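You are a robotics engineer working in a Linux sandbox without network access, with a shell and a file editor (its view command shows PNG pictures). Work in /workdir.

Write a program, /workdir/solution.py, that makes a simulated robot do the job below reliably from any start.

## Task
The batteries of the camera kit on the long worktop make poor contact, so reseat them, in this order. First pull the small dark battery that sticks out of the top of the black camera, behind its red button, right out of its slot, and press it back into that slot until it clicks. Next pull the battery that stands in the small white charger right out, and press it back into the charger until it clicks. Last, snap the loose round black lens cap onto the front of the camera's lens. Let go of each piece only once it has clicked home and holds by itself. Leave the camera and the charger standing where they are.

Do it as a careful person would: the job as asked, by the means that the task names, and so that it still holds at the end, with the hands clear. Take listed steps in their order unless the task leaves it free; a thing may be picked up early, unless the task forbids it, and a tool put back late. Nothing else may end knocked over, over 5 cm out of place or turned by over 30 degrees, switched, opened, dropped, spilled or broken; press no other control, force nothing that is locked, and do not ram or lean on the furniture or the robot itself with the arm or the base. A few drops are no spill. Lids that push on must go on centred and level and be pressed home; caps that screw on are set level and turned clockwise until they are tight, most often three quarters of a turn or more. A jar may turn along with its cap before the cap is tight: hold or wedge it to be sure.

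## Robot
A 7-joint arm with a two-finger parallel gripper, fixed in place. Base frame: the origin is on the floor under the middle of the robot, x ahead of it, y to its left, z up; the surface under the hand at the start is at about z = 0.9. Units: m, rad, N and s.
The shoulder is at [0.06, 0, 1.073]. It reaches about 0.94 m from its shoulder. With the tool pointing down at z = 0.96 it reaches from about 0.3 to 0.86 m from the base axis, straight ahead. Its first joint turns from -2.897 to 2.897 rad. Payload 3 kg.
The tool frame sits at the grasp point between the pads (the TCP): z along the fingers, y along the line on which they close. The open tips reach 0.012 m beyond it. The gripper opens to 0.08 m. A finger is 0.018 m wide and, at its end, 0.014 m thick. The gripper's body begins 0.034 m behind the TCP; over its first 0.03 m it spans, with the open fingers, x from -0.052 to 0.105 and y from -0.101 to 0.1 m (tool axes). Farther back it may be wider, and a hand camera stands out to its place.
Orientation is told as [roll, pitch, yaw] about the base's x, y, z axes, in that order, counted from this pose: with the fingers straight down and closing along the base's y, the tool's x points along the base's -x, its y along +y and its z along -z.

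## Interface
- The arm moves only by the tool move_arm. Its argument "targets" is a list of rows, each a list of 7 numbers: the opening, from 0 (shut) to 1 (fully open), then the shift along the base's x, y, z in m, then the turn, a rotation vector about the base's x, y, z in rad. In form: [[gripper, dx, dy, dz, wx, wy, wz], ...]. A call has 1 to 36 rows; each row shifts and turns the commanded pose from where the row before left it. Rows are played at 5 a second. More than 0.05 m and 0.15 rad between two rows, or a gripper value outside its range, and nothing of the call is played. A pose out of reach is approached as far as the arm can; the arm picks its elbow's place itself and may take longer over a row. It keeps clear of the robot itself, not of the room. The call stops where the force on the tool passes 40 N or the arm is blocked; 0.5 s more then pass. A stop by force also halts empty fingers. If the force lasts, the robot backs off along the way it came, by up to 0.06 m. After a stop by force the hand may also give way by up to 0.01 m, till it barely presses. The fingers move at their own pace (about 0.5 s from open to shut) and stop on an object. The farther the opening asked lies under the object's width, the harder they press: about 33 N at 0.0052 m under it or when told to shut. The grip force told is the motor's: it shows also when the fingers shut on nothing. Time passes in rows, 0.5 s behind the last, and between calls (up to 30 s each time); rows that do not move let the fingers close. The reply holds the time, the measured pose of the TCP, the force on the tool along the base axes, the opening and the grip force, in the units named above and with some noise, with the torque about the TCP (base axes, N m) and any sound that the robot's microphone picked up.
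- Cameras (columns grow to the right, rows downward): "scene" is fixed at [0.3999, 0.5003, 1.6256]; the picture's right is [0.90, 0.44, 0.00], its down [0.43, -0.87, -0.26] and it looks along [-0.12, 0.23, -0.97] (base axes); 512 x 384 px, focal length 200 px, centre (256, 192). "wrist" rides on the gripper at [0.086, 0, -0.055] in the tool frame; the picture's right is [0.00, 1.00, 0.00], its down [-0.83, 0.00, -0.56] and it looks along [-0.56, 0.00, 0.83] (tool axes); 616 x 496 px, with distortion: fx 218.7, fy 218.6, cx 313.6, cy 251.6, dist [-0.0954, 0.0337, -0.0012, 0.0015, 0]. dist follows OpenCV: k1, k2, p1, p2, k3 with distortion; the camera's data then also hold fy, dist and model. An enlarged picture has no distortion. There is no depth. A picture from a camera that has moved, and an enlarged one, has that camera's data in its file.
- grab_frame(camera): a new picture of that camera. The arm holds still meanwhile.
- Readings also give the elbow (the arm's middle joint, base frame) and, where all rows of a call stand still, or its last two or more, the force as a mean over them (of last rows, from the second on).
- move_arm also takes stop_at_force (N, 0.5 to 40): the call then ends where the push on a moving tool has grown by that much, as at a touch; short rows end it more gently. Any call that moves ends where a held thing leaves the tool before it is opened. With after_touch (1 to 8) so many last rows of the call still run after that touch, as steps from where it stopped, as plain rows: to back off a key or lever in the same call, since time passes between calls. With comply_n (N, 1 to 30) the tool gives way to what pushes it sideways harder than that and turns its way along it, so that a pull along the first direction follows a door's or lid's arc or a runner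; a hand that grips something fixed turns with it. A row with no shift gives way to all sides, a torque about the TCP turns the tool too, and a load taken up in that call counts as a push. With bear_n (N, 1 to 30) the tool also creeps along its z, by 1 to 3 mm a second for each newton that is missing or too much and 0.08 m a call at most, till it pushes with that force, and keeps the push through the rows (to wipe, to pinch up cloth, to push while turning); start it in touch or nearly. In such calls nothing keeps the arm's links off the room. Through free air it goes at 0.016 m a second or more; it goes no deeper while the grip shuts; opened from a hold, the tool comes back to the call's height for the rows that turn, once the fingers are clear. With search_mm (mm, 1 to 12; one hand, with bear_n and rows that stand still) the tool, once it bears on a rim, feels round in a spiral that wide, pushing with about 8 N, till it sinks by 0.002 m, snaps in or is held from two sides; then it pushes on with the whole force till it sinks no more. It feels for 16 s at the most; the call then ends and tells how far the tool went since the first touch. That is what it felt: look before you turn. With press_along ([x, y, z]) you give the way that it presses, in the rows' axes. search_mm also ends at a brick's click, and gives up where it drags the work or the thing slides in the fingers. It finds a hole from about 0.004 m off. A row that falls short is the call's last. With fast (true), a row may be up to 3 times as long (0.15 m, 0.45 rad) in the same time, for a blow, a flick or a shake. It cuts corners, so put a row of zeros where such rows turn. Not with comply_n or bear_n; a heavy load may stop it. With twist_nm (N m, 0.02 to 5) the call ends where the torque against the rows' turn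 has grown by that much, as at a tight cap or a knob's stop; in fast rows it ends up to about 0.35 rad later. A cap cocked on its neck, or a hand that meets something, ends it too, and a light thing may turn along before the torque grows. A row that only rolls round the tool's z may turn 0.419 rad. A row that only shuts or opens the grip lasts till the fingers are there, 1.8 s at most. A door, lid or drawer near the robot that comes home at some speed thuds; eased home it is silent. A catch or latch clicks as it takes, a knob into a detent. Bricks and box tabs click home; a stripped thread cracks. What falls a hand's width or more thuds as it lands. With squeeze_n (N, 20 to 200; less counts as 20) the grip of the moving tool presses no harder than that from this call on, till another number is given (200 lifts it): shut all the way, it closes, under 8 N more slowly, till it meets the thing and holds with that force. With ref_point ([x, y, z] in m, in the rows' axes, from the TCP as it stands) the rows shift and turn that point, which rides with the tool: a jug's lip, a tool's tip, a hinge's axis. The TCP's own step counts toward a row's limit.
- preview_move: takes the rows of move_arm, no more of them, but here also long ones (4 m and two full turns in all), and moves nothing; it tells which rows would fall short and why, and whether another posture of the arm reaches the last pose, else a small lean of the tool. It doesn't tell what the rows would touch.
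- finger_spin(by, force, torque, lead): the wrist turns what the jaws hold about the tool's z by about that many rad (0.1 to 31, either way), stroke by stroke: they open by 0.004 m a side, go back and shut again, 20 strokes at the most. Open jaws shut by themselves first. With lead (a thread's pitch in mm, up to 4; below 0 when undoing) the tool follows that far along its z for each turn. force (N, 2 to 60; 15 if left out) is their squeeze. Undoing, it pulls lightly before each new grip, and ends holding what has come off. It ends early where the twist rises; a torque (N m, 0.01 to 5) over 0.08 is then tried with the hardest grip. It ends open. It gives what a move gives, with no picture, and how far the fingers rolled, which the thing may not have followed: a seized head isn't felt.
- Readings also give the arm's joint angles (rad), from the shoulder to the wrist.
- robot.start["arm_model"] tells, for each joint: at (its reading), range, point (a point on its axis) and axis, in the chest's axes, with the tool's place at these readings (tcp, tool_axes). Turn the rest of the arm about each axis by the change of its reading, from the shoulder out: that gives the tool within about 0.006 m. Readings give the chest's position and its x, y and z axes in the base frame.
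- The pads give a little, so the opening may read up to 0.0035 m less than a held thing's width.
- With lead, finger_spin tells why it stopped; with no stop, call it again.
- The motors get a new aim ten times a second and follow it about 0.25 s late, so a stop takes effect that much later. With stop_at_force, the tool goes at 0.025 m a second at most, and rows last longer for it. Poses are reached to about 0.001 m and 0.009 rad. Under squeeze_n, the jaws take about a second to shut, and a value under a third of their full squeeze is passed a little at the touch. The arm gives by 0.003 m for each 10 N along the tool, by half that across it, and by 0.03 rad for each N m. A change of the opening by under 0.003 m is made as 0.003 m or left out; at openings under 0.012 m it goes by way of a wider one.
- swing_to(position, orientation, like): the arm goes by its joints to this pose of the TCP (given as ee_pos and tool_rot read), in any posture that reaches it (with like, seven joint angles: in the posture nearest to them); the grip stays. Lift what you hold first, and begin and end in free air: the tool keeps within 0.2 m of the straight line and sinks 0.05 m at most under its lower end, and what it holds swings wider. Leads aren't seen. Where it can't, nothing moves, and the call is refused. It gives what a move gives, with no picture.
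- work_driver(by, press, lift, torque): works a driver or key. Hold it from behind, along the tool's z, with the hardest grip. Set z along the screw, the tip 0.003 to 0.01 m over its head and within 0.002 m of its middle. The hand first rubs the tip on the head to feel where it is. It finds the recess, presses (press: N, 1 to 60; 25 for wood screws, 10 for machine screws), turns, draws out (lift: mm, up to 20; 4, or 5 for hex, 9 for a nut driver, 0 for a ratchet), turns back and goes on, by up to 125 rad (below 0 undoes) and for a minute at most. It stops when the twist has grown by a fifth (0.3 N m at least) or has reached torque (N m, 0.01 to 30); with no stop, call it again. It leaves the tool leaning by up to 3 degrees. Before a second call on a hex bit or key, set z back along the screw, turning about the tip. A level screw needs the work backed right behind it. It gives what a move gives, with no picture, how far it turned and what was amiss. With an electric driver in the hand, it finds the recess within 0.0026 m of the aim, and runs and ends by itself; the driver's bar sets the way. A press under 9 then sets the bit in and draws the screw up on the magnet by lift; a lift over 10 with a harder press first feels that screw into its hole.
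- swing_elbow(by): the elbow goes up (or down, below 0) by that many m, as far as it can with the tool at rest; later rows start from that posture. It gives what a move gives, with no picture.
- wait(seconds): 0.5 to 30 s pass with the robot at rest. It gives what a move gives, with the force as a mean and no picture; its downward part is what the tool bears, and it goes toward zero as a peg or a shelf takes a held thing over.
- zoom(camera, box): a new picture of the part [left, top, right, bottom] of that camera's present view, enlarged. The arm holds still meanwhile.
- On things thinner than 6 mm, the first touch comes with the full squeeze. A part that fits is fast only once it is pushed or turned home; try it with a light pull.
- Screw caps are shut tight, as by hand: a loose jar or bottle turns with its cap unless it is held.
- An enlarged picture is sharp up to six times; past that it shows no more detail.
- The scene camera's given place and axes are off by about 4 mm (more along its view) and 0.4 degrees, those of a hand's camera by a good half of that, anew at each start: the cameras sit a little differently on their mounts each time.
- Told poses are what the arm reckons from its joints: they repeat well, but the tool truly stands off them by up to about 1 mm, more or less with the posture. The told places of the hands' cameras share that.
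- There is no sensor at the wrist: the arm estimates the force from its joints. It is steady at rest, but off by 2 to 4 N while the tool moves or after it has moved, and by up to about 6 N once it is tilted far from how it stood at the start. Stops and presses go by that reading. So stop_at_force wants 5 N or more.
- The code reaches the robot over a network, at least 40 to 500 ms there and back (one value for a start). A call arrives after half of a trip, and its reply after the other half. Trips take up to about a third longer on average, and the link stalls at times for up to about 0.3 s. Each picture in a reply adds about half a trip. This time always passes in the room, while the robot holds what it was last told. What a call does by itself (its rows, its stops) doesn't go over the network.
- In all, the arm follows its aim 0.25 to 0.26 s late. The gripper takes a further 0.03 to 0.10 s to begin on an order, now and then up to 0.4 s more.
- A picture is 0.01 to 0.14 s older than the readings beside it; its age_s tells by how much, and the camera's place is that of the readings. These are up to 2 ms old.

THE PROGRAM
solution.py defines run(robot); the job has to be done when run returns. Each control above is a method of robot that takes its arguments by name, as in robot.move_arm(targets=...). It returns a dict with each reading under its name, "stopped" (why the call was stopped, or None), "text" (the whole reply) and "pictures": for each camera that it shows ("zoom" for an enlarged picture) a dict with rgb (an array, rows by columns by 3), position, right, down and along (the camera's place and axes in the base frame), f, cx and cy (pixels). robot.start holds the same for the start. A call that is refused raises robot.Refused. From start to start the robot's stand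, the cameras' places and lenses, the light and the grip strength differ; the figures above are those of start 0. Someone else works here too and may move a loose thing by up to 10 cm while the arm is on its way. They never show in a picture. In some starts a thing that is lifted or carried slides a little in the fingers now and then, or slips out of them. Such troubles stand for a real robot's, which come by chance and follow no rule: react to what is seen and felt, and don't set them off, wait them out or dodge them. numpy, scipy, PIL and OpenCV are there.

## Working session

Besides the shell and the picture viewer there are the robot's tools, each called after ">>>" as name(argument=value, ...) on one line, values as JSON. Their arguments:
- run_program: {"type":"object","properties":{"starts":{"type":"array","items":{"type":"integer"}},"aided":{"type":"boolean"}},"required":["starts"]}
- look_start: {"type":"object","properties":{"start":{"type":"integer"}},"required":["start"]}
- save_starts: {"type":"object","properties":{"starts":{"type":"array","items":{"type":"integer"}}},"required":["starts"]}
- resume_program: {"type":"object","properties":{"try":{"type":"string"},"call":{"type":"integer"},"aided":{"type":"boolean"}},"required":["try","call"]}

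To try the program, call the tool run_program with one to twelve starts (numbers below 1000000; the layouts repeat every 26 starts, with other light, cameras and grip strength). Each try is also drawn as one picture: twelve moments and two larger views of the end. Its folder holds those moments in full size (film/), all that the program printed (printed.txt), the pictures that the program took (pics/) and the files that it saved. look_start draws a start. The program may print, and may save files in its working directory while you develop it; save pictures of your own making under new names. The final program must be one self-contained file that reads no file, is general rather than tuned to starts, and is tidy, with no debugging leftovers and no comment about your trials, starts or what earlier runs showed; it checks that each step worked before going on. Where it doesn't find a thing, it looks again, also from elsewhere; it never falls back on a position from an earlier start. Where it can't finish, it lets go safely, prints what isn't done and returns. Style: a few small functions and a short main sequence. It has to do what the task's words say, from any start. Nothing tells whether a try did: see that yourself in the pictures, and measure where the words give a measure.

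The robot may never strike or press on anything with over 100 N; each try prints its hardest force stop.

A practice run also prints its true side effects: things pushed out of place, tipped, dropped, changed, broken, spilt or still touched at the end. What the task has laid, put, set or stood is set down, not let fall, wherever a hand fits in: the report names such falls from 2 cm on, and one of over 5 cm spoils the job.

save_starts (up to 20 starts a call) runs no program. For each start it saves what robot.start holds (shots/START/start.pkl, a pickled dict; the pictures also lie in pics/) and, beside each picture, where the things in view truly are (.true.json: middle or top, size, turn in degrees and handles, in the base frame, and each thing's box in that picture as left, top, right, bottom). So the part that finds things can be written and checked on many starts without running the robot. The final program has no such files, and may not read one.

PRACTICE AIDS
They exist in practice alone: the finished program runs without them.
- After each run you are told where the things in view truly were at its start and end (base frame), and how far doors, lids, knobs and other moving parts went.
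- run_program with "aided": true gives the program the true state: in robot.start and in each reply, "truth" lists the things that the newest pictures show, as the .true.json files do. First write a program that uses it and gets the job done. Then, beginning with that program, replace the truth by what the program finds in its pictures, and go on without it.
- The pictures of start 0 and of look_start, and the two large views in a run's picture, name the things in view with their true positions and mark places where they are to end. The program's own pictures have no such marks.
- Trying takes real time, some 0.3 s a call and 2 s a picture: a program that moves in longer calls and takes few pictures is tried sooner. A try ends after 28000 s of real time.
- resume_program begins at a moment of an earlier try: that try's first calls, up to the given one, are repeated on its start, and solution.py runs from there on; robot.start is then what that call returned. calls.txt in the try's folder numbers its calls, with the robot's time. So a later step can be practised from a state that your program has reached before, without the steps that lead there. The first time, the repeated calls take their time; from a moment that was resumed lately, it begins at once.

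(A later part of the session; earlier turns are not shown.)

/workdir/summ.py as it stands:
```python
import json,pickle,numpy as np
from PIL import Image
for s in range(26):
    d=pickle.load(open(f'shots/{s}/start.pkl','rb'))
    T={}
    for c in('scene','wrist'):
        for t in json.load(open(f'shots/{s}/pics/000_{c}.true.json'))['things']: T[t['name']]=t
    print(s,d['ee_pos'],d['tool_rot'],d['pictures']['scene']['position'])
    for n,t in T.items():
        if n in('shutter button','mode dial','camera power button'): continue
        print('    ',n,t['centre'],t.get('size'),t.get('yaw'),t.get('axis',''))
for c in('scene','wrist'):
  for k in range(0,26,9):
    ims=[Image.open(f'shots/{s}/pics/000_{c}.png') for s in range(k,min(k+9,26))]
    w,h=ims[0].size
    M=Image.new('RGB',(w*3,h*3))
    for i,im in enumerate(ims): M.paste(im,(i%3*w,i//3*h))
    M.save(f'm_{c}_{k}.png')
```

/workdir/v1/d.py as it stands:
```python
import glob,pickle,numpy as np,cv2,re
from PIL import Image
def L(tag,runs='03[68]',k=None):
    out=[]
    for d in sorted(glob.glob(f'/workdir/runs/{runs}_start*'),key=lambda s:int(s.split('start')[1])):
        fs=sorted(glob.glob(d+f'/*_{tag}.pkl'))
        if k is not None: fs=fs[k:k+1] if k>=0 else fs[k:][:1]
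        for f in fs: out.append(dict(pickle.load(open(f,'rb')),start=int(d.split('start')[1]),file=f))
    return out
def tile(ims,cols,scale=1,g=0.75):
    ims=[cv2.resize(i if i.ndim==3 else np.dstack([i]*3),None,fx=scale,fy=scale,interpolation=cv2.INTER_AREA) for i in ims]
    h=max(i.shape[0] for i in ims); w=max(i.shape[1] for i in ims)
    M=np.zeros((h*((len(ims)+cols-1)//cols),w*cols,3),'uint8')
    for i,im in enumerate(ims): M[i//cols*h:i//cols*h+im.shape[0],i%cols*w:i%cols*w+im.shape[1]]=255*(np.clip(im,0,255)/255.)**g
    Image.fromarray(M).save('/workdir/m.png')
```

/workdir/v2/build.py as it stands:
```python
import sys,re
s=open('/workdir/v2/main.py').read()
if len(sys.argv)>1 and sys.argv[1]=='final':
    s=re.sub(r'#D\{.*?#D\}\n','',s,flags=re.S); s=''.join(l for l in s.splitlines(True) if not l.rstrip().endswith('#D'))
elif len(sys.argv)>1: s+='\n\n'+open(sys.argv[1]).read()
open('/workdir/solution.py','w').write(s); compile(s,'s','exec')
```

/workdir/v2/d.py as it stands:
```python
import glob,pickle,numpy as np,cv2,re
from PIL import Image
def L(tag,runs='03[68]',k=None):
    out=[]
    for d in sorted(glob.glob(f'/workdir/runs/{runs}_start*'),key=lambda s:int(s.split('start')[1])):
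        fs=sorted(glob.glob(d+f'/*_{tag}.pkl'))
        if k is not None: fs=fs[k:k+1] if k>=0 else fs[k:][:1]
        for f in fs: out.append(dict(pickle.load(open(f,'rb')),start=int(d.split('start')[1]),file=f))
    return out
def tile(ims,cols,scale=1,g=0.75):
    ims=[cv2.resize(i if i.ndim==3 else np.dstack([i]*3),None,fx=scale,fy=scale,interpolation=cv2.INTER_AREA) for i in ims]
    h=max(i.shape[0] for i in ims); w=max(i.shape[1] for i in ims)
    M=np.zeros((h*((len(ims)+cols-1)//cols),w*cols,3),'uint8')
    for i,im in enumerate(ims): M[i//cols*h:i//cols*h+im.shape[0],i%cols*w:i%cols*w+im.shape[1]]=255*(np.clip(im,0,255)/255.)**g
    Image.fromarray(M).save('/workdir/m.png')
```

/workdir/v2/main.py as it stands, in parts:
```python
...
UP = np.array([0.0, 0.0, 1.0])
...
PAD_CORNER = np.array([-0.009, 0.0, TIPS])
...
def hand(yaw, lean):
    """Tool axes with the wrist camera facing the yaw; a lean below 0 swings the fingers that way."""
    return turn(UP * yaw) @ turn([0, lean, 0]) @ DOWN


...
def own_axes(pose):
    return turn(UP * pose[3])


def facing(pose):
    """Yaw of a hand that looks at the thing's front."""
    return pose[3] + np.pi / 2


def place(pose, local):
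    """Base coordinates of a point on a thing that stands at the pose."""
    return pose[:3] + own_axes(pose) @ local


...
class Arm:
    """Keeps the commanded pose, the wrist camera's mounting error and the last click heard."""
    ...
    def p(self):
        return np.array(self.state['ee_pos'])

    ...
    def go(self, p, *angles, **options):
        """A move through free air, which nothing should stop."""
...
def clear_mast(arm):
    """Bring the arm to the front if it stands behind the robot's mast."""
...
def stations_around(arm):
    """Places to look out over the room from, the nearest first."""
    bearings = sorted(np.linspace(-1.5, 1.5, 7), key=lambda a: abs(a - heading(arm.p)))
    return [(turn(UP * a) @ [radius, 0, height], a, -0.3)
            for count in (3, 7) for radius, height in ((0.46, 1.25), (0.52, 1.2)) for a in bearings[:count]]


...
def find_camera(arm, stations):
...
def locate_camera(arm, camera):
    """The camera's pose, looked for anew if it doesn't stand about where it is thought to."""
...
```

>>> run_program(starts=[87,91,93,94,95,96,97,98])

```text
start 87: the program ran to its end; ended at 142 s after 121 calls; force stops 0; side effects: none; picture: runs/093_start87/film.png
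truly, at the start (base frame, m): camera middle [0.676, -0.36, 0.948], turned -90.0 degrees; battery charger middle [0.726, -0.15, 0.921], turned -90.0 degrees; lens focus ring middle [0.632, -0.362, 0.937], turned to 0.0 degrees (shut 0.0, open 90.0); lens cap middle [0.5, -0.55, 0.905], turned -90.0 degrees
truly, at the end (base frame, m): camera middle [0.678, -0.362, 0.948], turned -90.0 degrees; battery charger middle [0.727, -0.15, 0.921], turned -90.0 degrees; lens focus ring middle [0.634, -0.364, 0.937], turned to 1.3 degrees (shut 0.0, open 90.0); lens cap middle [0.612, -0.364, 0.937], turned -90.0 degrees; shutter button middle [0.651, -0.31, 0.973], slid to -0.0 (shut 0.0, open 0.002); camera power button middle [0.674, -0.31, 0.973], slid to -0.0 (shut 0.0, open 0.002); mode dial middle [0.689, -0.405, 0.978], turned to 0.0 degrees (shut 0.0, open 200.0); camera battery middle [0.701, -0.312, 0.963], turned -90.0 degrees; top drawer middle [0.528, -0.418, 0.769], slid to 0.0 (shut 0.0, open 0.475); spare battery middle [0.733, -0.15, 0.948], turned -90.0 degrees; teaspoon middle [0.61, -0.63, 0.907], turned -80.0 degrees; battery charger cord middle [0.9, -0.169, 0.935]
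truly, parts that move: lens focus ring turns from 0 (shut) to 90 (open) degrees: 0 at the start, 0 to 1.3 on the way, 1.3 at the end; shutter button slides from 0 (shut) to 2 (open) mm: -0 at the start, -0 to -0 on the way, -0 at the end; mode dial turns from 0 (shut) to 200 (open) degrees: 0 at the start, 0 to 0 on the way, 0 at the end; top drawer slides from 0 (shut) to 475 (open) mm: 0 at the start, 0 to 0 on the way, 0 at the end; camera power button slides from 0 (shut) to 2 (open) mm: -0 at the start, -0 to -0 on the way, -0 at the end; second drawer slides from 0 (shut) to 475 (open) mm: 0 at the start, 0 to 0 on the way, 0 at the end; kettle lid turns from 0 (shut) to 82 (open) degrees: -0 at the start, -0 to -0 on the way, -0 at the end; kettle switch turns from 0 (shut) to 14 (open) degrees: 0 at the start, 0 to 0 on the way, 0 at the end

start 91: the program ran to its end; ended at 152 s after 95 calls; force stops 0; side effects: none; picture: runs/093_start91/film.png
truly, at the start (base frame, m): camera middle [0.676, -0.36, 0.948], turned -90.0 degrees; battery charger middle [0.726, -0.15, 0.921], turned -90.0 degrees; lens focus ring middle [0.632, -0.362, 0.937], turned to 0.0 degrees (shut 0.0, open 90.0); lens cap middle [0.5, -0.55, 0.905], turned -90.0 degrees
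truly, at the end (base frame, m): camera middle [0.679, -0.362, 0.948], turned -89.0 degrees; battery charger middle [0.725, -0.149, 0.921], turned -90.0 degrees; lens focus ring middle [0.635, -0.365, 0.937], turned to 0.9 degrees (shut 0.0, open 90.0); lens cap middle [0.613, -0.365, 0.937], turned -89.0 degrees; shutter button middle [0.651, -0.31, 0.973], slid to -0.0 (shut 0.0, open 0.002); camera power button middle [0.674, -0.31, 0.973], slid to -0.0 (shut 0.0, open 0.002); mode dial middle [0.691, -0.405, 0.978], turned to 0.0 degrees (shut 0.0, open 200.0); camera battery middle [0.702, -0.312, 0.963], turned -89.0 degrees; spare battery middle [0.732, -0.149, 0.948], turned -90.0 degrees; top drawer middle [0.528, -0.418, 0.769], slid to 0.0 (shut 0.0, open 0.475); teaspoon middle [0.61, -0.63, 0.907], turned -80.0 degrees; battery charger cord middle [0.899, -0.168, 0.935]
truly, parts that move: lens focus ring turns from 0 (shut) to 90 (open) degrees: 0 at the start, 0 to 1.1 on the way, 0.9 at the end; shutter button slides from 0 (shut) to 2 (open) mm: -0 at the start, -0 to -0 on the way, -0 at the end; camera power button slides from 0 (shut) to 2 (open) mm: -0 at the start, -0 to -0 on the way, -0 at the end; mode dial turns from 0 (shut) to 200 (open) degrees: 0 at the start, 0 to 0 on the way, 0 at the end; top drawer slides from 0 (shut) to 475 (open) mm: 0 at the start, 0 to 0 on the way, 0 at the end; second drawer slides from 0 (shut) to 475 (open) mm: 0 at the start, 0 to 0 on the way, 0 at the end; kettle lid turns from 0 (shut) to 82 (open) degrees: -0 at the start, -0 to -0 on the way, -0 at the end; kettle switch turns from 0 (shut) to 14 (open) degrees: 0 at the start, 0 to 0 on the way, 0 at the end

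start 93: the program ran to its end; ended at 119 s after 96 calls; force stops 0; side effects: none; picture: runs/093_start93/film.png
truly, at the start (base frame, m): camera middle [0.31, 0.676, 0.948], turned 0.0 degrees; battery charger middle [0.1, 0.726, 0.921], turned 0.0 degrees; lens focus ring middle [0.312, 0.632, 0.937], turned to 0.0 degrees (shut 0.0, open 90.0); shutter button middle [0.258, 0.649, 0.973], slid to -0.0 (shut 0.0, open 0.002); camera power button middle [0.258, 0.672, 0.973], slid to -0.0 (shut 0.0, open 0.002); camera battery middle [0.261, 0.699, 0.962], turned 0.0 degrees; mode dial middle [0.354, 0.687, 0.978], turned to 0.0 degrees (shut 0.0, open 200.0)
truly, at the end (base frame, m): camera middle [0.312, 0.679, 0.948], turned -1.0 degrees; battery charger middle [0.1, 0.726, 0.921], turned 0.0 degrees; lens focus ring middle [0.313, 0.635, 0.937], turned to 0.8 degrees (shut 0.0, open 90.0); lens cap middle [0.313, 0.613, 0.937], turned -1.0 degrees; shutter button middle [0.26, 0.653, 0.973], slid to -0.0 (shut 0.0, open 0.002); camera power button middle [0.26, 0.676, 0.973], slid to -0.0 (shut 0.0, open 0.002); mode dial middle [0.357, 0.689, 0.978], turned to 0.0 degrees (shut 0.0, open 200.0); camera battery middle [0.264, 0.704, 0.963], turned -1.0 degrees; spare battery middle [0.1, 0.733, 0.948], turned 0.0 degrees; teaspoon middle [0.58, 0.61, 0.907], turned 10.0 degrees; battery charger cord middle [0.119, 0.9, 0.935]
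truly, parts that move: lens focus ring turns from 0 (shut) to 90 (open) degrees: 0 at the start, 0 to 0.8 on the way, 0.8 at the end; shutter button slides from 0 (shut) to 2 (open) mm: -0 at the start, -0 to -0 on the way, -0 at the end; camera power button slides from 0 (shut) to 2 (open) mm: -0 at the start, -0 to -0 on the way, -0 at the end; mode dial turns from 0 (shut) to 200 (open) degrees: 0 at the start, 0 to 0 on the way, 0 at the end; top drawer slides from 0 (shut) to 475 (open) mm: 0 at the start, 0 to 0 on the way, 0 at the end; second drawer slides from 0 (shut) to 475 (open) mm: 0 at the start, 0 to 0 on the way, 0 at the end; kettle lid turns from 0 (shut) to 82 (open) degrees: -0 at the start, -0 to -0 on the way, -0 at the end

start 94: the program ran to its end; ended at 136 s after 101 calls; force stops 0; side effects: none; picture: runs/093_start94/film.png
truly, at the start (base frame, m): camera middle [0.676, -0.36, 0.948], turned -90.0 degrees; battery charger middle [0.726, -0.15, 0.921], turned -90.0 degrees; lens focus ring middle [0.632, -0.362, 0.937], turned to 0.0 degrees (shut 0.0, open 90.0); spare battery middle [0.732, -0.15, 0.947], turned -90.0 degrees; tea towel middle [0.74, 0.152, 0.903], its own corners [[0.573, 0.266, 0.901], [0.575, 0.261, 0.903], [0.582, 0.262, 0.904], [0.586, 0.262, 0.906]], 27% lying open; shutter button middle [0.649, -0.308, 0.973], slid to -0.0 (shut 0.0, open 0.002)
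truly, at the end (base frame, m): camera middle [0.678, -0.36, 0.948], turned -88.0 degrees; battery charger middle [0.726, -0.15, 0.921], turned -90.0 degrees; lens focus ring middle [0.634, -0.363, 0.937], turned to 1.0 degrees (shut 0.0, open 90.0); lens cap middle [0.613, -0.364, 0.937], turned -88.0 degrees; shutter button middle [0.649, -0.309, 0.973], slid to -0.0 (shut 0.0, open 0.002); camera power button middle [0.672, -0.308, 0.973], slid to -0.0 (shut 0.0, open 0.002); mode dial middle [0.691, -0.403, 0.978], turned to 0.0 degrees (shut 0.0, open 200.0); camera battery middle [0.7, -0.31, 0.963], turned -88.0 degrees; spare battery middle [0.733, -0.15, 0.948], turned -90.0 degrees; top drawer middle [0.528, -0.418, 0.769], slid to 0.0 (shut 0.0, open 0.475); teaspoon middle [0.61, -0.63, 0.907], turned -80.0 degrees; battery charger cord middle [0.9, -0.169, 0.935]; second drawer middle [0.528, -0.418, 0.628], slid to 0.0 (shut 0.0, open 0.475)
truly, parts that move: lens focus ring turns from 0 (shut) to 90 (open) degrees: 0 at the start, 0 to 1.1 on the way, 1 at the end; shutter button slides from 0 (shut) to 2 (open) mm: -0 at the start, -0 to -0 on the way, -0 at the end; mode dial turns from 0 (shut) to 200 (open) degrees: 0 at the start, 0 to 0 on the way, 0 at the end; top drawer slides from 0 (shut) to 475 (open) mm: 0 at the start, 0 to 0 on the way, 0 at the end; camera power button slides from 0 (shut) to 2 (open) mm: -0 at the start, -0 to -0 on the way, -0 at the end; second drawer slides from 0 (shut) to 475 (open) mm: 0 at the start, 0 to 0 on the way, 0 at the end; kettle lid turns from 0 (shut) to 82 (open) degrees: -0 at the start, -0 to -0 on the way, -0 at the end; kettle switch turns from 0 (shut) to 14 (open) degrees: 0 at the start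, 0 to 0 on the way, 0 at the end

start 95: the program ran to its end; ended at 147 s after 105 calls; force stops 0; side effects: none; picture: runs/093_start95/film.png
truly, at the start (base frame, m): camera middle [0.31, 0.726, 0.948], turned 0.0 degrees; battery charger middle [0.1, 0.776, 0.921], turned 0.0 degrees; lens focus ring middle [0.312, 0.682, 0.937], turned to 0.0 degrees (shut 0.0, open 90.0); lens cap middle [0.5, 0.55, 0.905], turned 0.0 degrees
truly, at the end (base frame, m): camera middle [0.311, 0.727, 0.948], turned -1.0 degrees; battery charger middle [0.1, 0.777, 0.921], turned 0.0 degrees; lens focus ring middle [0.312, 0.683, 0.937], turned to 0.9 degrees (shut 0.0, open 90.0); lens cap middle [0.312, 0.661, 0.937], turned -1.0 degrees; shutter button middle [0.258, 0.7, 0.973], slid to -0.0 (shut 0.0, open 0.002); camera power button middle [0.259, 0.723, 0.973], slid to -0.0 (shut 0.0, open 0.002); mode dial middle [0.355, 0.737, 0.978], turned to 0.0 degrees (shut 0.0, open 200.0); camera battery middle [0.262, 0.751, 0.963], turned -1.0 degrees; spare battery middle [0.1, 0.783, 0.948], turned 0.0 degrees; top drawer middle [0.368, 0.578, 0.769], slid to 0.0 (shut 0.0, open 0.475); teaspoon middle [0.58, 0.66, 0.907], turned 10.0 degrees; battery charger cord middle [0.119, 0.95, 0.935]; second drawer middle [0.368, 0.578, 0.628], slid to 0.0 (shut 0.0, open 0.475)
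truly, parts that move: lens focus ring turns from 0 (shut) to 90 (open) degrees: 0 at the start, 0 to 0.9 on the way, 0.9 at the end; shutter button slides from 0 (shut) to 2 (open) mm: -0 at the start, -0 to -0 on the way, -0 at the end; camera power button slides from 0 (shut) to 2 (open) mm: -0 at the start, -0 to -0 on the way, -0 at the end; mode dial turns from 0 (shut) to 200 (open) degrees: 0 at the start, 0 to 0 on the way, 0 at the end; top drawer slides from 0 (shut) to 475 (open) mm: 0 at the start, 0 to 0 on the way, 0 at the end; second drawer slides from 0 (shut) to 475 (open) mm: 0 at the start, 0 to 0 on the way, 0 at the end; kettle lid turns from 0 (shut) to 82 (open) degrees: -0 at the start, -0 to -0 on the way, -0 at the end; third drawer slides from 0 (shut) to 475 (open) mm: 0 at the start, 0 to 0 on the way, 0 at the end

start 96: the program ran to its end; ended at 138 s after 107 calls; force stops 0; side effects: none; picture: runs/093_start96/film.png
truly, at the start (base frame, m): camera middle [0.31, 0.676, 0.948], turned 0.0 degrees; battery charger middle [0.1, 0.726, 0.921], turned 0.0 degrees; lens focus ring middle [0.312, 0.632, 0.937], turned to 0.0 degrees (shut 0.0, open 90.0)
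truly, at the end (base frame, m): camera middle [0.308, 0.678, 0.948], turned 2.0 degrees; battery charger middle [0.099, 0.727, 0.921], turned 0.0 degrees; lens focus ring middle [0.312, 0.635, 0.937], turned to 0.6 degrees (shut 0.0, open 90.0); lens cap middle [0.312, 0.613, 0.937], turned 2.0 degrees; shutter button middle [0.257, 0.65, 0.973], slid to -0.0 (shut 0.0, open 0.002); camera power button middle [0.256, 0.673, 0.973], slid to -0.0 (shut 0.0, open 0.002); mode dial middle [0.352, 0.691, 0.978], turned to 0.0 degrees (shut 0.0, open 200.0); camera battery middle [0.259, 0.701, 0.963], turned 1.0 degrees; spare battery middle [0.099, 0.733, 0.948], turned 0.0 degrees; top drawer middle [0.368, 0.528, 0.769], slid to 0.0 (shut 0.0, open 0.475); teaspoon middle [0.58, 0.61, 0.907], turned 10.0 degrees; battery charger cord middle [0.118, 0.9, 0.935]; second drawer middle [0.368, 0.528, 0.628], slid to 0.0 (shut 0.0, open 0.475)
truly, parts that move: lens focus ring turns from 0 (shut) to 90 (open) degrees: 0 at the start, 0 to 0.7 on the way, 0.6 at the end; mode dial turns from 0 (shut) to 200 (open) degrees: 0 at the start, 0 to 0 on the way, 0 at the end; top drawer slides from 0 (shut) to 475 (open) mm: 0 at the start, 0 to 0 on the way, 0 at the end; shutter button slides from 0 (shut) to 2 (open) mm: -0 at the start, -0 to -0 on the way, -0 at the end; camera power button slides from 0 (shut) to 2 (open) mm: -0 at the start, -0 to -0 on the way, -0 at the end; second drawer slides from 0 (shut) to 475 (open) mm: 0 at the start, 0 to 0 on the way, 0 at the end; kettle lid turns from 0 (shut) to 82 (open) degrees: -0 at the start, -0 to -0 on the way, -0 at the end; kettle switch turns from 0 (shut) to 14 (open) degrees: 0 at the start, 0 to 0 on the way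, 0 at the end

start 97: the program ran to its end; ended at 255 s after 160 calls; force stops 0; side effects: none; picture: runs/093_start97/film.png
truly, at the start (base frame, m): camera middle [0.31, 0.726, 0.948], turned 0.0 degrees; battery charger middle [0.1, 0.776, 0.921], turned 0.0 degrees; lens focus ring middle [0.312, 0.682, 0.937], turned to 0.0 degrees (shut 0.0, open 90.0); shutter button middle [0.258, 0.699, 0.973], slid to -0.0 (shut 0.0, open 0.002); camera power button middle [0.258, 0.722, 0.973], slid to -0.0 (shut 0.0, open 0.002); mode dial middle [0.354, 0.737, 0.978], turned to 0.0 degrees (shut 0.0, open 200.0); lens cap middle [0.5, 0.55, 0.905], turned 0.0 degrees
truly, at the end (base frame, m): camera middle [0.306, 0.732, 0.948], turned 2.0 degrees; battery charger middle [0.1, 0.777, 0.921], turned 0.0 degrees; lens focus ring middle [0.31, 0.688, 0.937], turned to 8.7 degrees (shut 0.0, open 90.0); lens cap middle [0.311, 0.666, 0.937], turned 2.0 degrees; shutter button middle [0.256, 0.703, 0.973], slid to -0.0 (shut 0.0, open 0.002); camera power button middle [0.255, 0.726, 0.973], slid to -0.0 (shut 0.0, open 0.002); mode dial middle [0.35, 0.745, 0.978], turned to 0.0 degrees (shut 0.0, open 200.0); camera battery middle [0.257, 0.754, 0.963], turned 3.0 degrees; spare battery middle [0.101, 0.784, 0.948], turned 0.0 degrees; top drawer middle [0.368, 0.578, 0.769], slid to 0.0 (shut 0.0, open 0.475); teaspoon middle [0.58, 0.66, 0.907], turned 10.0 degrees; battery charger cord middle [0.118, 0.95, 0.935]; second drawer middle [0.368, 0.578, 0.628], slid to 0.0 (shut 0.0, open 0.475)
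truly, parts that move: lens focus ring turns from 0 (shut) to 90 (open) degrees: 0 at the start, 0 to 8.7 on the way, 8.7 at the end; shutter button slides from 0 (shut) to 2 (open) mm: -0 at the start, -0 to -0 on the way, -0 at the end; camera power button slides from 0 (shut) to 2 (open) mm: -0 at the start, -0 to -0 on the way, -0 at the end; mode dial turns from 0 (shut) to 200 (open) degrees: 0 at the start, 0 to 0 on the way, 0 at the end; top drawer slides from 0 (shut) to 475 (open) mm: 0 at the start, 0 to 0 on the way, 0 at the end; second drawer slides from 0 (shut) to 475 (open) mm: 0 at the start, 0 to 0 on the way, 0 at the end; kettle lid turns from 0 (shut) to 82 (open) degrees: -0 at the start, -0 to -0 on the way, -0 at the end; third drawer slides from 0 (shut) to 475 (open) mm: 0 at the start, 0 to 0 on the way, 0 at the end

start 98: the program ran to its end; ended at 129 s after 100 calls; force stops 0; side effects: none; picture: runs/093_start98/film.png
truly, at the start (base frame, m): camera middle [0.31, 0.676, 0.948], turned 0.0 degrees; battery charger middle [0.1, 0.726, 0.921], turned 0.0 degrees; lens focus ring middle [0.312, 0.632, 0.937], turned to 0.0 degrees (shut 0.0, open 90.0); tea towel middle [-0.202, 0.74, 0.903], its own corners [[-0.316, 0.573, 0.901], [-0.311, 0.575, 0.903], [-0.312, 0.582, 0.904], [-0.312, 0.586, 0.906]], 27% lying open; spare battery middle [0.1, 0.732, 0.947], turned 0.0 degrees; kitchen roll middle [-0.148, 0.943, 1.181], turned 0.0 degrees; jar of kidney beans middle [-0.122, 0.949, 1.342], turned -7.0 degrees
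truly, at the end (base frame, m): camera middle [0.311, 0.678, 0.948], turned 1.0 degrees; battery charger middle [0.1, 0.726, 0.921], turned 0.0 degrees; lens focus ring middle [0.314, 0.634, 0.937], turned to 1.0 degrees (shut 0.0, open 90.0); lens cap middle [0.314, 0.612, 0.937], turned 1.0 degrees; shutter button middle [0.259, 0.65, 0.973], slid to -0.0 (shut 0.0, open 0.002); camera power button middle [0.259, 0.673, 0.973], slid to -0.0 (shut 0.0, open 0.002); mode dial middle [0.354, 0.69, 0.978], turned to 0.0 degrees (shut 0.0, open 200.0); camera battery middle [0.261, 0.701, 0.963], turned 1.0 degrees; spare battery middle [0.1, 0.733, 0.948], turned 0.0 degrees; top drawer middle [0.368, 0.528, 0.769], slid to 0.0 (shut 0.0, open 0.475); teaspoon middle [0.58, 0.61, 0.907], turned 10.0 degrees; battery charger cord middle [0.119, 0.9, 0.935]; second drawer middle [0.368, 0.528, 0.628], slid to 0.0 (shut 0.0, open 0.475)
truly, parts that move: lens focus ring turns from 0 (shut) to 90 (open) degrees: 0 at the start, 0 to 1 on the way, 1 at the end; shutter button slides from 0 (shut) to 2 (open) mm: -0 at the start, -0 to -0 on the way, -0 at the end; mode dial turns from 0 (shut) to 200 (open) degrees: 0 at the start, 0 to 0 on the way, 0 at the end; top drawer slides from 0 (shut) to 475 (open) mm: 0 at the start, 0 to 0 on the way, 0 at the end; camera power button slides from 0 (shut) to 2 (open) mm: -0 at the start, -0 to -0 on the way, -0 at the end; second drawer slides from 0 (shut) to 475 (open) mm: 0 at the start, 0 to 0 on the way, 0 at the end; kettle lid turns from 0 (shut) to 82 (open) degrees: -0 at the start, -0 to -0 on the way, -0 at the end; kettle switch turns from 0 (shut) to 14 (open) degrees: 0 at the start, 0 to 0 on the way, 0 at the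 end
```

```bash
cd /workdir/v2; python summ.py 093
```

```text
87 142s survey 3.1 [-0.6 1.6 -6.2 -0.6 2.2 1.7]; seat [-0.7 0.5 1.0] F 2.6; in; press 18.0 F 32.7 False; press 16.0 F 32.8 False; press 14.0 F 32.7 False; released False; <press_top:snap>; top True; seat [-0.4 0.4 0.9] F 3.3; in; inhand [1.0 -0.4 -3.6]; T(0.6,-1.1); DONE
91 152s in; in; inhand [2.7 -0.2 0.6]; T(0.5,-1.7); DONE
93 119s in; in; T(1.4,-1.6); DONE
94 136s in; in; T(0.2,-1.1); DONE
95 147s seat [-0.8 0.1 0.7] F 2.1; enter [0.1 -0.3 28.8] 0.0292; arrow [-0.1 0.8 4.0]; in; seat [-0.1 -0.5 0.8] F -0.2; in; T(-0.2,-1.0); DONE
96 138s enter [-0.1 -0.2 29.1] 0.0294; arrow [0.2 0.7 4.0]; enter [0.2 -0.5 29.2] 0.0294; <enter_slot:stopped in row 2: it sank and bears again, or is >; search [-0.7 0.5 1.0] 0.0294; in; T(0.1,-1.6); DONE
97 255s in; in; T(0.2,-1.5); <cap_stays_on:pop>; on None False; capgrip [321.0 631.5 900.0] False 195.0 0.0573; regrip 0.0573; off [-3.0 20.3 0.3] 0.8; f(0.1,-0.3); DONE
98 129s survey 3.2 [-0.5 1.1 1.3 -1.9 -1.3 -1.0]; in; in; T(0.9,-1.6); DONE
```

```bash
cd /workdir/runs; grep -h barrel 093*/log.txt | cut -d' ' -f3-; echo; grep -c "press .*False" 0[5-9]*/log.txt | grep -v ":0"; echo total presses; cat 0[5-9]*/log.txt | grep -c " press "; echo; head -14 093_start87/log.txt; echo; tail -22 093_start97/log.txt; grep -l "cap_stays_on:pop" */log.txt; cat 0[6-9]*/log.txt | grep -c " on "
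```

```text
barrel 0.0588
barrel 0.059
barrel 0.0591
barrel 0.0589
barrel 0.059
barrel 0.059
barrel 0.0586
barrel 0.0586
barrel 0.0588

084_start72/log.txt:3
084_start73/log.txt:1
085_start19/log.txt:1
085_start47/log.txt:1
085_start5/log.txt:4
085_start68/log.txt:1
085_start72/log.txt:1
085_start73/log.txt:2
085_start78/log.txt:5
093_start87/log.txt:3
total presses
486

14s #5 survey 3.1 [-0.6, 1.6, -6.2, -0.6, 2.2, 1.7] 
14s #5 examine camera [664.4, -311.2, 975.3] True
16s #6 hover [-0.2, 0.0, 0.0] 
21s #6 seat [-0.7, 0.5, 1.0] F 2.6
24s #8 [grip_battery:pop] lifted [0.1, 0.1, 0.0] False 0.0293
25s #8 out [0.5, 0.1, 52.2] 0.0293
33s #8 enter [-0.2, -0.9, -1.1] 0.0293
41s #8 press 18.0 F 32.7 False
49s #8 press 16.0 F 32.8 False
56s #8 press 14.0 F 32.7 False
60s #8 released False
65s #8 [press_top:snap] top True
71s #10 examine charger [722.7, -144.0, 918.0] True
72s #11 hover [-0.6, -0.5, 0.0] 

119s #15 lens 3 0.1 
119s #15 off [-0.3, -0.2, 0.3] 0.1
126s #17 examine lens cap [496.9, 544.5, 909.0] True
134s #17 capgrip [499.1, 549.9, 900.0] True 130.0 0.0573
144s #18 inhand [0.9, 0.3, -0.1]
146s #18 [tap_on:snap] tap True [0.2, 19.0, -1.5] [1.6, -3.2, -2.9]
149s #19 [cap_stays_on:pop] on None False
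152s #20 lens 3 -0.0 
161s #22 examine lens cap [321.3, 632.9, 909.0] True
169s #22 capgrip [321.0, 631.5, 900.0] False 195.0 0.0573
190s #22 regrip 0.0573
206s #23 lens 3 0.1 
206s #23 off [-3.0, 20.3, 0.3] 0.8
213s #23 barrel 0.0586
220s #24 lens 3 -0.0 
220s #24 off [-0.6, -0.2, 0.2] -0.4
227s #26 examine lens cap [495.4, 550.9, 909.0] True
236s #26 capgrip [497.6, 550.5, 900.0] True 130.0 0.0573
246s #27 inhand [-0.0, 0.1, 0.7]
247s #27 tap False [0.1, 19.0, -0.3] [4.0, -5.1, 0.0]
253s #28 [tap_on:snap] on [-0.8, 0.6, -0.0] True
255s #28 DONE
093_start97/log.txt
77
```

```bash
cd /workdir/runs; for f in 084_start72 084_start73 085_start19 085_start47 085_start5 085_start68 085_start73 085_start78; do echo == $f; grep -B4 -A1 "press .*False" $f/log.txt | cut -d' ' -f3- | cut -c1-110 | tr '\n' ';' | sed 's/--;/\n/g'; echo; done; python - <<'E'
import glob,re,numpy as np
for runs in ('0[67]*','083','08[45]','09[23]'):
    z=[];F=[]
    for f in glob.glob(f'/workdir/runs/{runs}_start*/log.txt'):
        L=open(f).read().splitlines()
        for a,b in zip(L,L[1:]):
            m=re.search(r'enter \[.*?, .*?, (.*?)\]',a); n=re.search(r'press (\S+) F (\S+) (\w+)',b)
            if m and n: z.append(float(m[1])); F.append((float(n[1]),float(n[2])))
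    if z: print(runs,len(z),np.percentile(z,[0,10,50,90,100]),np.percentile(np.array(F)[:,1],[0,10,50,90,100]))
E
```

```text
== 084_start72
[lever:pop] lever -0.05 False;[pull_out:stopped in row 5: the held thing left the tool; the commanded pose is ] seat [-1.0, 0.3, 1.0] F 0.4;[lever:pop] lever -0.05 False;enter [-0.2, 0.6, 0.4] 0.0294;press 22.0 F 34.2 False;[press_home:snap] seat [0.6, 0.3, 1.3] F 3.3;
enter [-0.1, -0.0, 0.4] 0.0298;[press_home:snap] press 10.0 F 15.1 True;seat [-0.7, 0.3, 1.2] F 1.2;[grip_battery:pop] enter [0.1, 0.3, -0.1] 0.0294;press 22.0 F 31.5 False;[press_home:snap] press 12.0 F 20.0 True;
[press_home:snap] press 10.0 F 15.4 True;seat [-0.4, 0.1, 2.6] F 1.0;seat [0.1, -0.3, 1.2] F 0.6;[grip_battery:pop] enter [0.2, 0.7, -0.1] 0.0298;press 20.0 F 31.1 False;[press_home:snap] press 12.0 F 20.2 True;
== 084_start73
seat [0.6, -0.2, 0.2] F 1.5;[grip_battery:pop] enter [-0.2, 0.5, 14.5] 0.0295;arrow [0.2, -0.8, 4.0];enter [-0.2, -0.8, -0.1] 0.0297;press 20.0 F 33.0 False;[press_home:snap] press 12.0 F 21.2 True;
== 085_start19
seat [0.1, -0.5, 0.6] F 2.4;[grip_battery:pop] lifted [-0.2, -0.3, 0.0] False 0.0296;out [-0.1, 0.1, 51.5] 0.0296;enter [-0.2, 1.1, 0.2] 0.0296;press 22.0 F 31.8 False;[press_home:snap] seat [0.2, 0.5, 0.7] F 1.7;
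== 085_start47
[lever:pop] lever -0.05 False;lifted [-0.0, 0.4, 0.0] False 0.0295;out [0.9, -0.2, 52.5] 0.0295;enter [-0.2, 0.3, 0.4] 0.0295;press 20.0 F 30.9 False;[press_home:snap] seat [0.5, -0.2, -0.1] F 2.7;
== 085_start5
seat [-0.7, 1.1, 0.2] F 3.0;[grip_battery:pop] lifted [-0.1, 0.1, 0.0] False 0.0293;out [-0.6, 0.3, 52.0] 0.0293;enter [-0.0, 0.5, 0.1] 0.0293;press 20.0 F 32.8 False;press 18.0 F 30.0 False;[press_home:snap] press 8.0 F 16.8 True;
out [-0.1, 0.3, 52.1] 0.0293;enter [0.8, 0.3, 28.4] 0.0293;arrow [-0.9, -0.7, 4.0];enter [-0.1, -0.5, 0.1] 0.0293;press 22.0 F 33.1 False;[press_home:snap] press 10.0 F 17.9 True;
seat [0.3, 0.4, 0.5] F 1.0;[grip_battery:pop] lifted [-0.3, -0.2, 0.0] False 0.0298;out [-0.5, 0.4, 51.8] 0.0298;enter [0.1, 0.2, 0.0] 0.0298;press 20.0 F 32.9 False;[press_home:snap] press 8.0 F 16.8 True;
== 085_start68
seat [-0.3, -0.4, 0.5] F 2.8;[grip_battery:pop] lifted [-0.2, -0.1, 0.0] False 0.0296;out [-0.6, 0.1, 51.4] 0.0296;enter [0.3, 0.1, 0.1] 0.0296;press 18.0 F 30.9 False;[press_home:snap] seat [-1.0, 0.3, 0.4] F 1.7;
== 085_start73
seat [0.3, -0.3, 0.2] F 1.1;[grip_battery:pop] lifted [0.2, -0.2, 0.0] False 0.0295;out [0.3, -0.1, 51.7] 0.0295;enter [0.3, -0.0, 0.0] 0.0297;press 20.0 F 30.9 False;[press_home:snap] press 10.0 F 17.2 True;
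out [0.3, 0.8, 51.8] 0.0295;enter [0.1, 0.6, 0.1] 0.0295;[press_home:snap] press 20.0 F 30.0 True;[press_home:pop] [press_home:snap] press 18.0 F 28.1 True;[press_home:pop] press 18.0 F 31.2 False;seat [-0.6, 0.0, 0.0] F 1.7;
== 085_start78
[lever:pop] lever -0.05 False;lifted [0.0, 1.1, 0.0] False 0.0297;out [-0.5, 0.0, 51.8] 0.0297;enter [0.2, 0.0, 0.5] 0.0297;press 18.0 F 31.6 False;[press_home:snap] seat [-0.6, 0.5, 0.6] F 3.4;
[lever:pop] lever -0.11 False;lifted [-0.4, -1.7, 0.0] False 0.0297;out [-0.3, -0.5, 51.6] 0.0297;enter [-0.4, 1.2, 0.8] 0.0297;press 18.0 F 31.4 False;press 16.0 F 31.7 False;[press_home:snap] press 14.0 F 30.6 True;
[lever:pop] lever -0.05 False;lifted [-0.5, 1.4, 0.0] False 0.0297;out [-0.3, 0.1, 51.9] 0.0297;enter [-0.2, 0.2, 0.3] 0.0297;press 18.0 F 31.7 False;[press_home:snap] press 8.0 F 18.7 True;
enter [0.2, 0.6, 28.5] 0.0295;arrow [0.1, -1.8, 4.0];enter [-0.1, -1.2, 28.3] 0.0295;search [-0.4, -0.5, -0.2] 0.0295;press 14.0 F 31.2 False;[press_home:snap] press 4.0 F 16.5 True;
0[67]* 70 [-0.2  0.   0.8  1.1  6.7] [11.3  12.49 14.7  17.32 20.2 ]
083 19 [0.2  0.28 0.9  1.64 5.2 ] [12.2  13.3  15.4  17.02 17.4 ]
08[45] 288 [-0.3  0.   0.4  1.   7.6] [11.   14.07 16.3  22.43 34.2 ]
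09[23] 38 [-1.1  -0.1   0.85  1.1   1.2 ] [ 9.9  13.   15.3  19.78 32.7 ]
```

```bash
cd /workdir/runs; python - <<'E'
import glob,re,numpy as np
for runs in ('0[567]*','083','09[23]'):
    out={True:[],False:[]}
    for f in glob.glob(f'/workdir/runs/{runs}_start*/log.txt'):
        L=open(f).read().splitlines(); pop=None
        for a,b in zip(L,L[1:]):
            if 'lifted' in a: pop='grip_battery:pop' in a
            m=re.search(r'enter \[.*?, .*?, (.*?)\]',a); n=re.search(r'press (\S+) F (\S+) (\w+)',b)
            if m and n and pop is not None: out[pop].append((float(m[1]),float(n[2])))
    for k,v in out.items(): print(runs,k,len(v),sorted(v)[:12])
E
cd ../v2; python - <<'E'
import sys; sys.path.insert(0,'/workdir/v2')
from d import *
ims=[p['rgb'] for t in ('cap_in_hand','cap_stays_on') for p in L(t,'093') if p['start']==97]
tile(ims,2,0.8,0.6)
E
sed -n 88,106p ../runs/093_start97/calls.txt
```

```text
0[567]* True 19 [(-0.2, 13.8), (-0.2, 15.9), (0.0, 13.6), (0.0, 14.3), (0.0, 14.3), (0.0, 14.4), (0.0, 15.1), (0.0, 16.3), (0.0, 16.4), (0.0, 16.7), (0.0, 18.9), (0.1, 14.0)]
0[567]* False 71 [(-0.2, 16.8), (-0.2, 20.2), (0.0, 23.5), (0.1, 14.6), (0.2, 15.3), (0.5, 13.0), (0.6, 12.3), (0.6, 14.2), (0.6, 17.2), (0.7, 11.2), (0.7, 12.8), (0.7, 13.0)]
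083 True 5 [(0.2, 13.5), (0.2, 15.2), (0.3, 15.3), (3.0, 12.2), (5.2, 15.8)]
083 False 14 [(0.8, 14.3), (0.8, 14.8), (0.9, 12.5), (0.9, 14.3), (0.9, 15.4), (0.9, 15.6), (0.9, 15.7), (0.9, 17.1), (1.0, 15.2), (1.0, 17.0), (1.0, 17.4), (1.1, 15.7)]
09[23] True 8 [(-1.1, 32.7), (-0.2, 20.8), (-0.1, 13.4), (0.0, 14.7), (0.1, 14.1), (0.2, 13.1), (0.3, 14.4), (0.6, 17.4)]
09[23] False 30 [(-0.2, 19.6), (-0.1, 22.2), (0.0, 19.4), (0.5, 16.8), (0.6, 20.2), (0.7, 9.9), (0.7, 13.0), (0.7, 16.4), (0.7, 18.0), (0.8, 15.5), (0.8, 17.3), (0.9, 10.8)]
88 130.3 s move_arm
89 132.5 s move_arm
90 133.9 s move_arm
91 135.3 s move_arm
92 137.4 s move_arm
93 141.7 s move_arm
94 142.9 s move_arm
95 144.2 s move_arm
96 144.4 s zoom
97 145.6 s move_arm
98 147.2 s move_arm
99 148.6 s move_arm
100 148.9 s zoom
101 150.7 s move_arm
102 151.9 s move_arm
103 152.2 s zoom
104 154.5 s move_arm
105 154.8 s grab_frame
106 161.2 s move_arm
```

View /workdir/m.png

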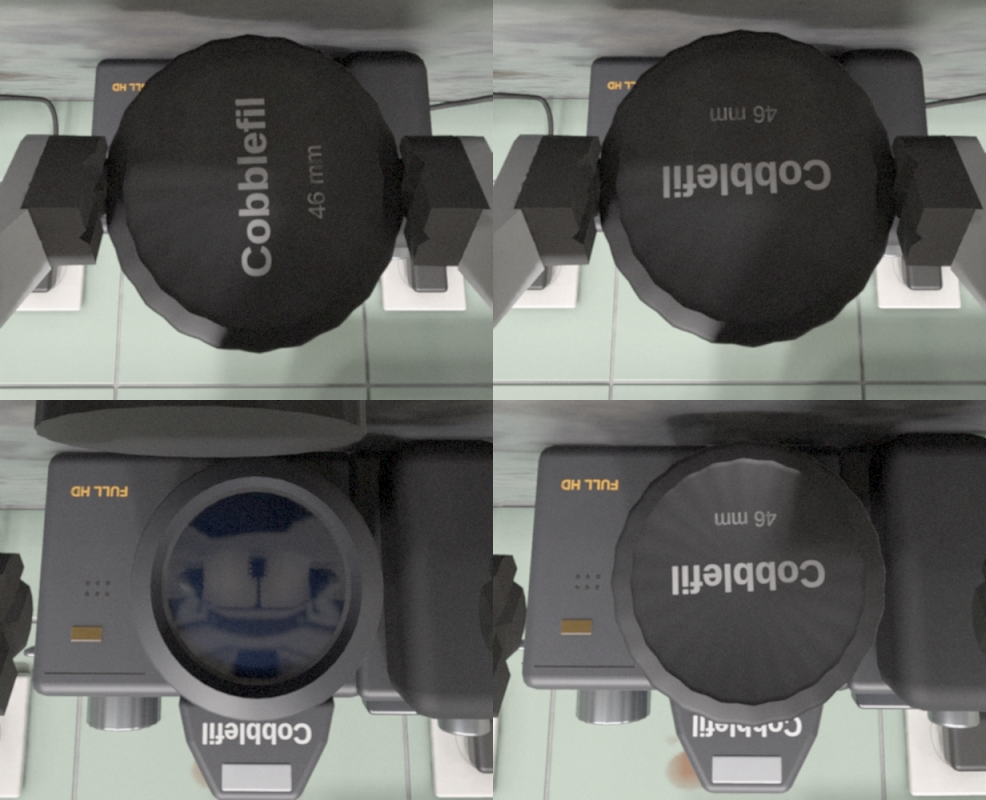

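```bash
cd /workdir/v2; cat > t15.py <<'E'
def run(robot):
    arm=Arm(robot); arm.keep=lambda p:None; clear_mast(arm)
    camera=find_camera(arm, stations_around(arm)); camera=locate_camera(arm,camera)
    n={63:2,-36:3,73:4,68:6}[min((63,-36,73,68),key=lambda v:abs(v-100*camera[1]))]
    lean=-0.6
    tcp=place(camera,[0.0015,-0.046,0.037])-hand(facing(camera),lean)@PAD_CORNER
    ax=own_axes(camera)[:,1]; ref=(place(camera,[0.0015,-0.046,0.037])-tcp)
    arm.go(tcp-0.04*ax+0.03*UP,facing(camera),lean,grip=0.9); arm.go(tcp-0.03*ax); arm.go(tcp,step=0.006)
    for sign in (-1,1,-1):
      got=[]
      for k in range(n if sign!=-1 or got else n):
        r=robot.move_arm(targets=[[0,0,0,0,0,0,0]]*3+[[0,0,0,0,*(sign*ax*0.055).tolist()]]*2+[[0.9,0,0,0,0,0,0]]*3+[[0.9,0,0,0,*(-sign*ax*0.055).tolist()]]*2,ref_point=ref.tolist())
        t=[x for x in robot.grab_frame(camera='scene')['truth'] if 'ring' in x['name']]
        print(sign,k,t,r['stopped'],file=open('log.txt','a'))
      break
    arm.go(tcp-0.04*ax+0.01*UP); arm.go(arm.aim_p+0.1*UP)
E
python build.py t15.py
```

```text
(no output)
```

>>> run_program(starts=[0], aided=true)

```text
start 0: the program ran to its end; ended at 30 s after 23 calls; force stops 0; side effects: none; picture: runs/094_start0/film.png
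truly, at the start (base frame, m): camera middle [0.36, 0.626, 0.948], turned 0.0 degrees; battery charger middle [0.15, 0.676, 0.921], turned 0.0 degrees; lens focus ring middle [0.362, 0.582, 0.937], turned to 0.0 degrees (shut 0.0, open 90.0); shutter button middle [0.308, 0.599, 0.973], slid to -0.0 (shut 0.0, open 0.002); camera power button middle [0.308, 0.622, 0.973], slid to -0.0 (shut 0.0, open 0.002); camera battery middle [0.311, 0.649, 0.962], turned 0.0 degrees; mode dial middle [0.404, 0.637, 0.978], turned to 0.0 degrees (shut 0.0, open 200.0); spare battery middle [0.15, 0.682, 0.947], turned 0.0 degrees
truly, at the end (base frame, m): camera middle [0.359, 0.626, 0.948], turned 0.0 degrees; battery charger middle [0.15, 0.676, 0.921], turned 0.0 degrees; lens focus ring middle [0.362, 0.582, 0.937], turned to 8.9 degrees (shut 0.0, open 90.0); shutter button middle [0.307, 0.599, 0.973], slid to -0.0 (shut 0.0, open 0.002); camera power button middle [0.307, 0.622, 0.973], slid to -0.0 (shut 0.0, open 0.002); mode dial middle [0.403, 0.637, 0.978], turned to 0.0 degrees (shut 0.0, open 200.0); camera battery middle [0.31, 0.65, 0.962], turned 0.0 degrees; lens cap middle [0.55, 0.45, 0.905], turned 0.0 degrees; spare battery middle [0.15, 0.682, 0.947], turned 0.0 degrees; teaspoon middle [0.63, 0.56, 0.907], turned 10.0 degrees; battery charger cord middle [0.169, 0.85, 0.935]
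truly, parts that move: lens focus ring turns from 0 (shut) to 90 (open) degrees: 0 at the start, 0 to 8.9 on the way, 8.9 at the end; shutter button slides from 0 (shut) to 2 (open) mm: -0 at the start, -0 to -0 on the way, -0 at the end; camera power button slides from 0 (shut) to 2 (open) mm: -0 at the start, -0 to -0 on the way, -0 at the end; mode dial turns from 0 (shut) to 200 (open) degrees: 0 at the start, 0 to 0 on the way, 0 at the end; top drawer slides from 0 (shut) to 475 (open) mm: 0 at the start, 0 to 0 on the way, 0 at the end
```

```bash
cd /workdir/v2; sed -i 's/n={63:2,-36:3,73:4,68:6}/n={63:3,-36:4,73:6,68:9}/' t15.py; python build.py t15.py; python - <<'E'
import glob,re
for st in range(0,8):
    pass
E
echo ok
```

```text
ok
```

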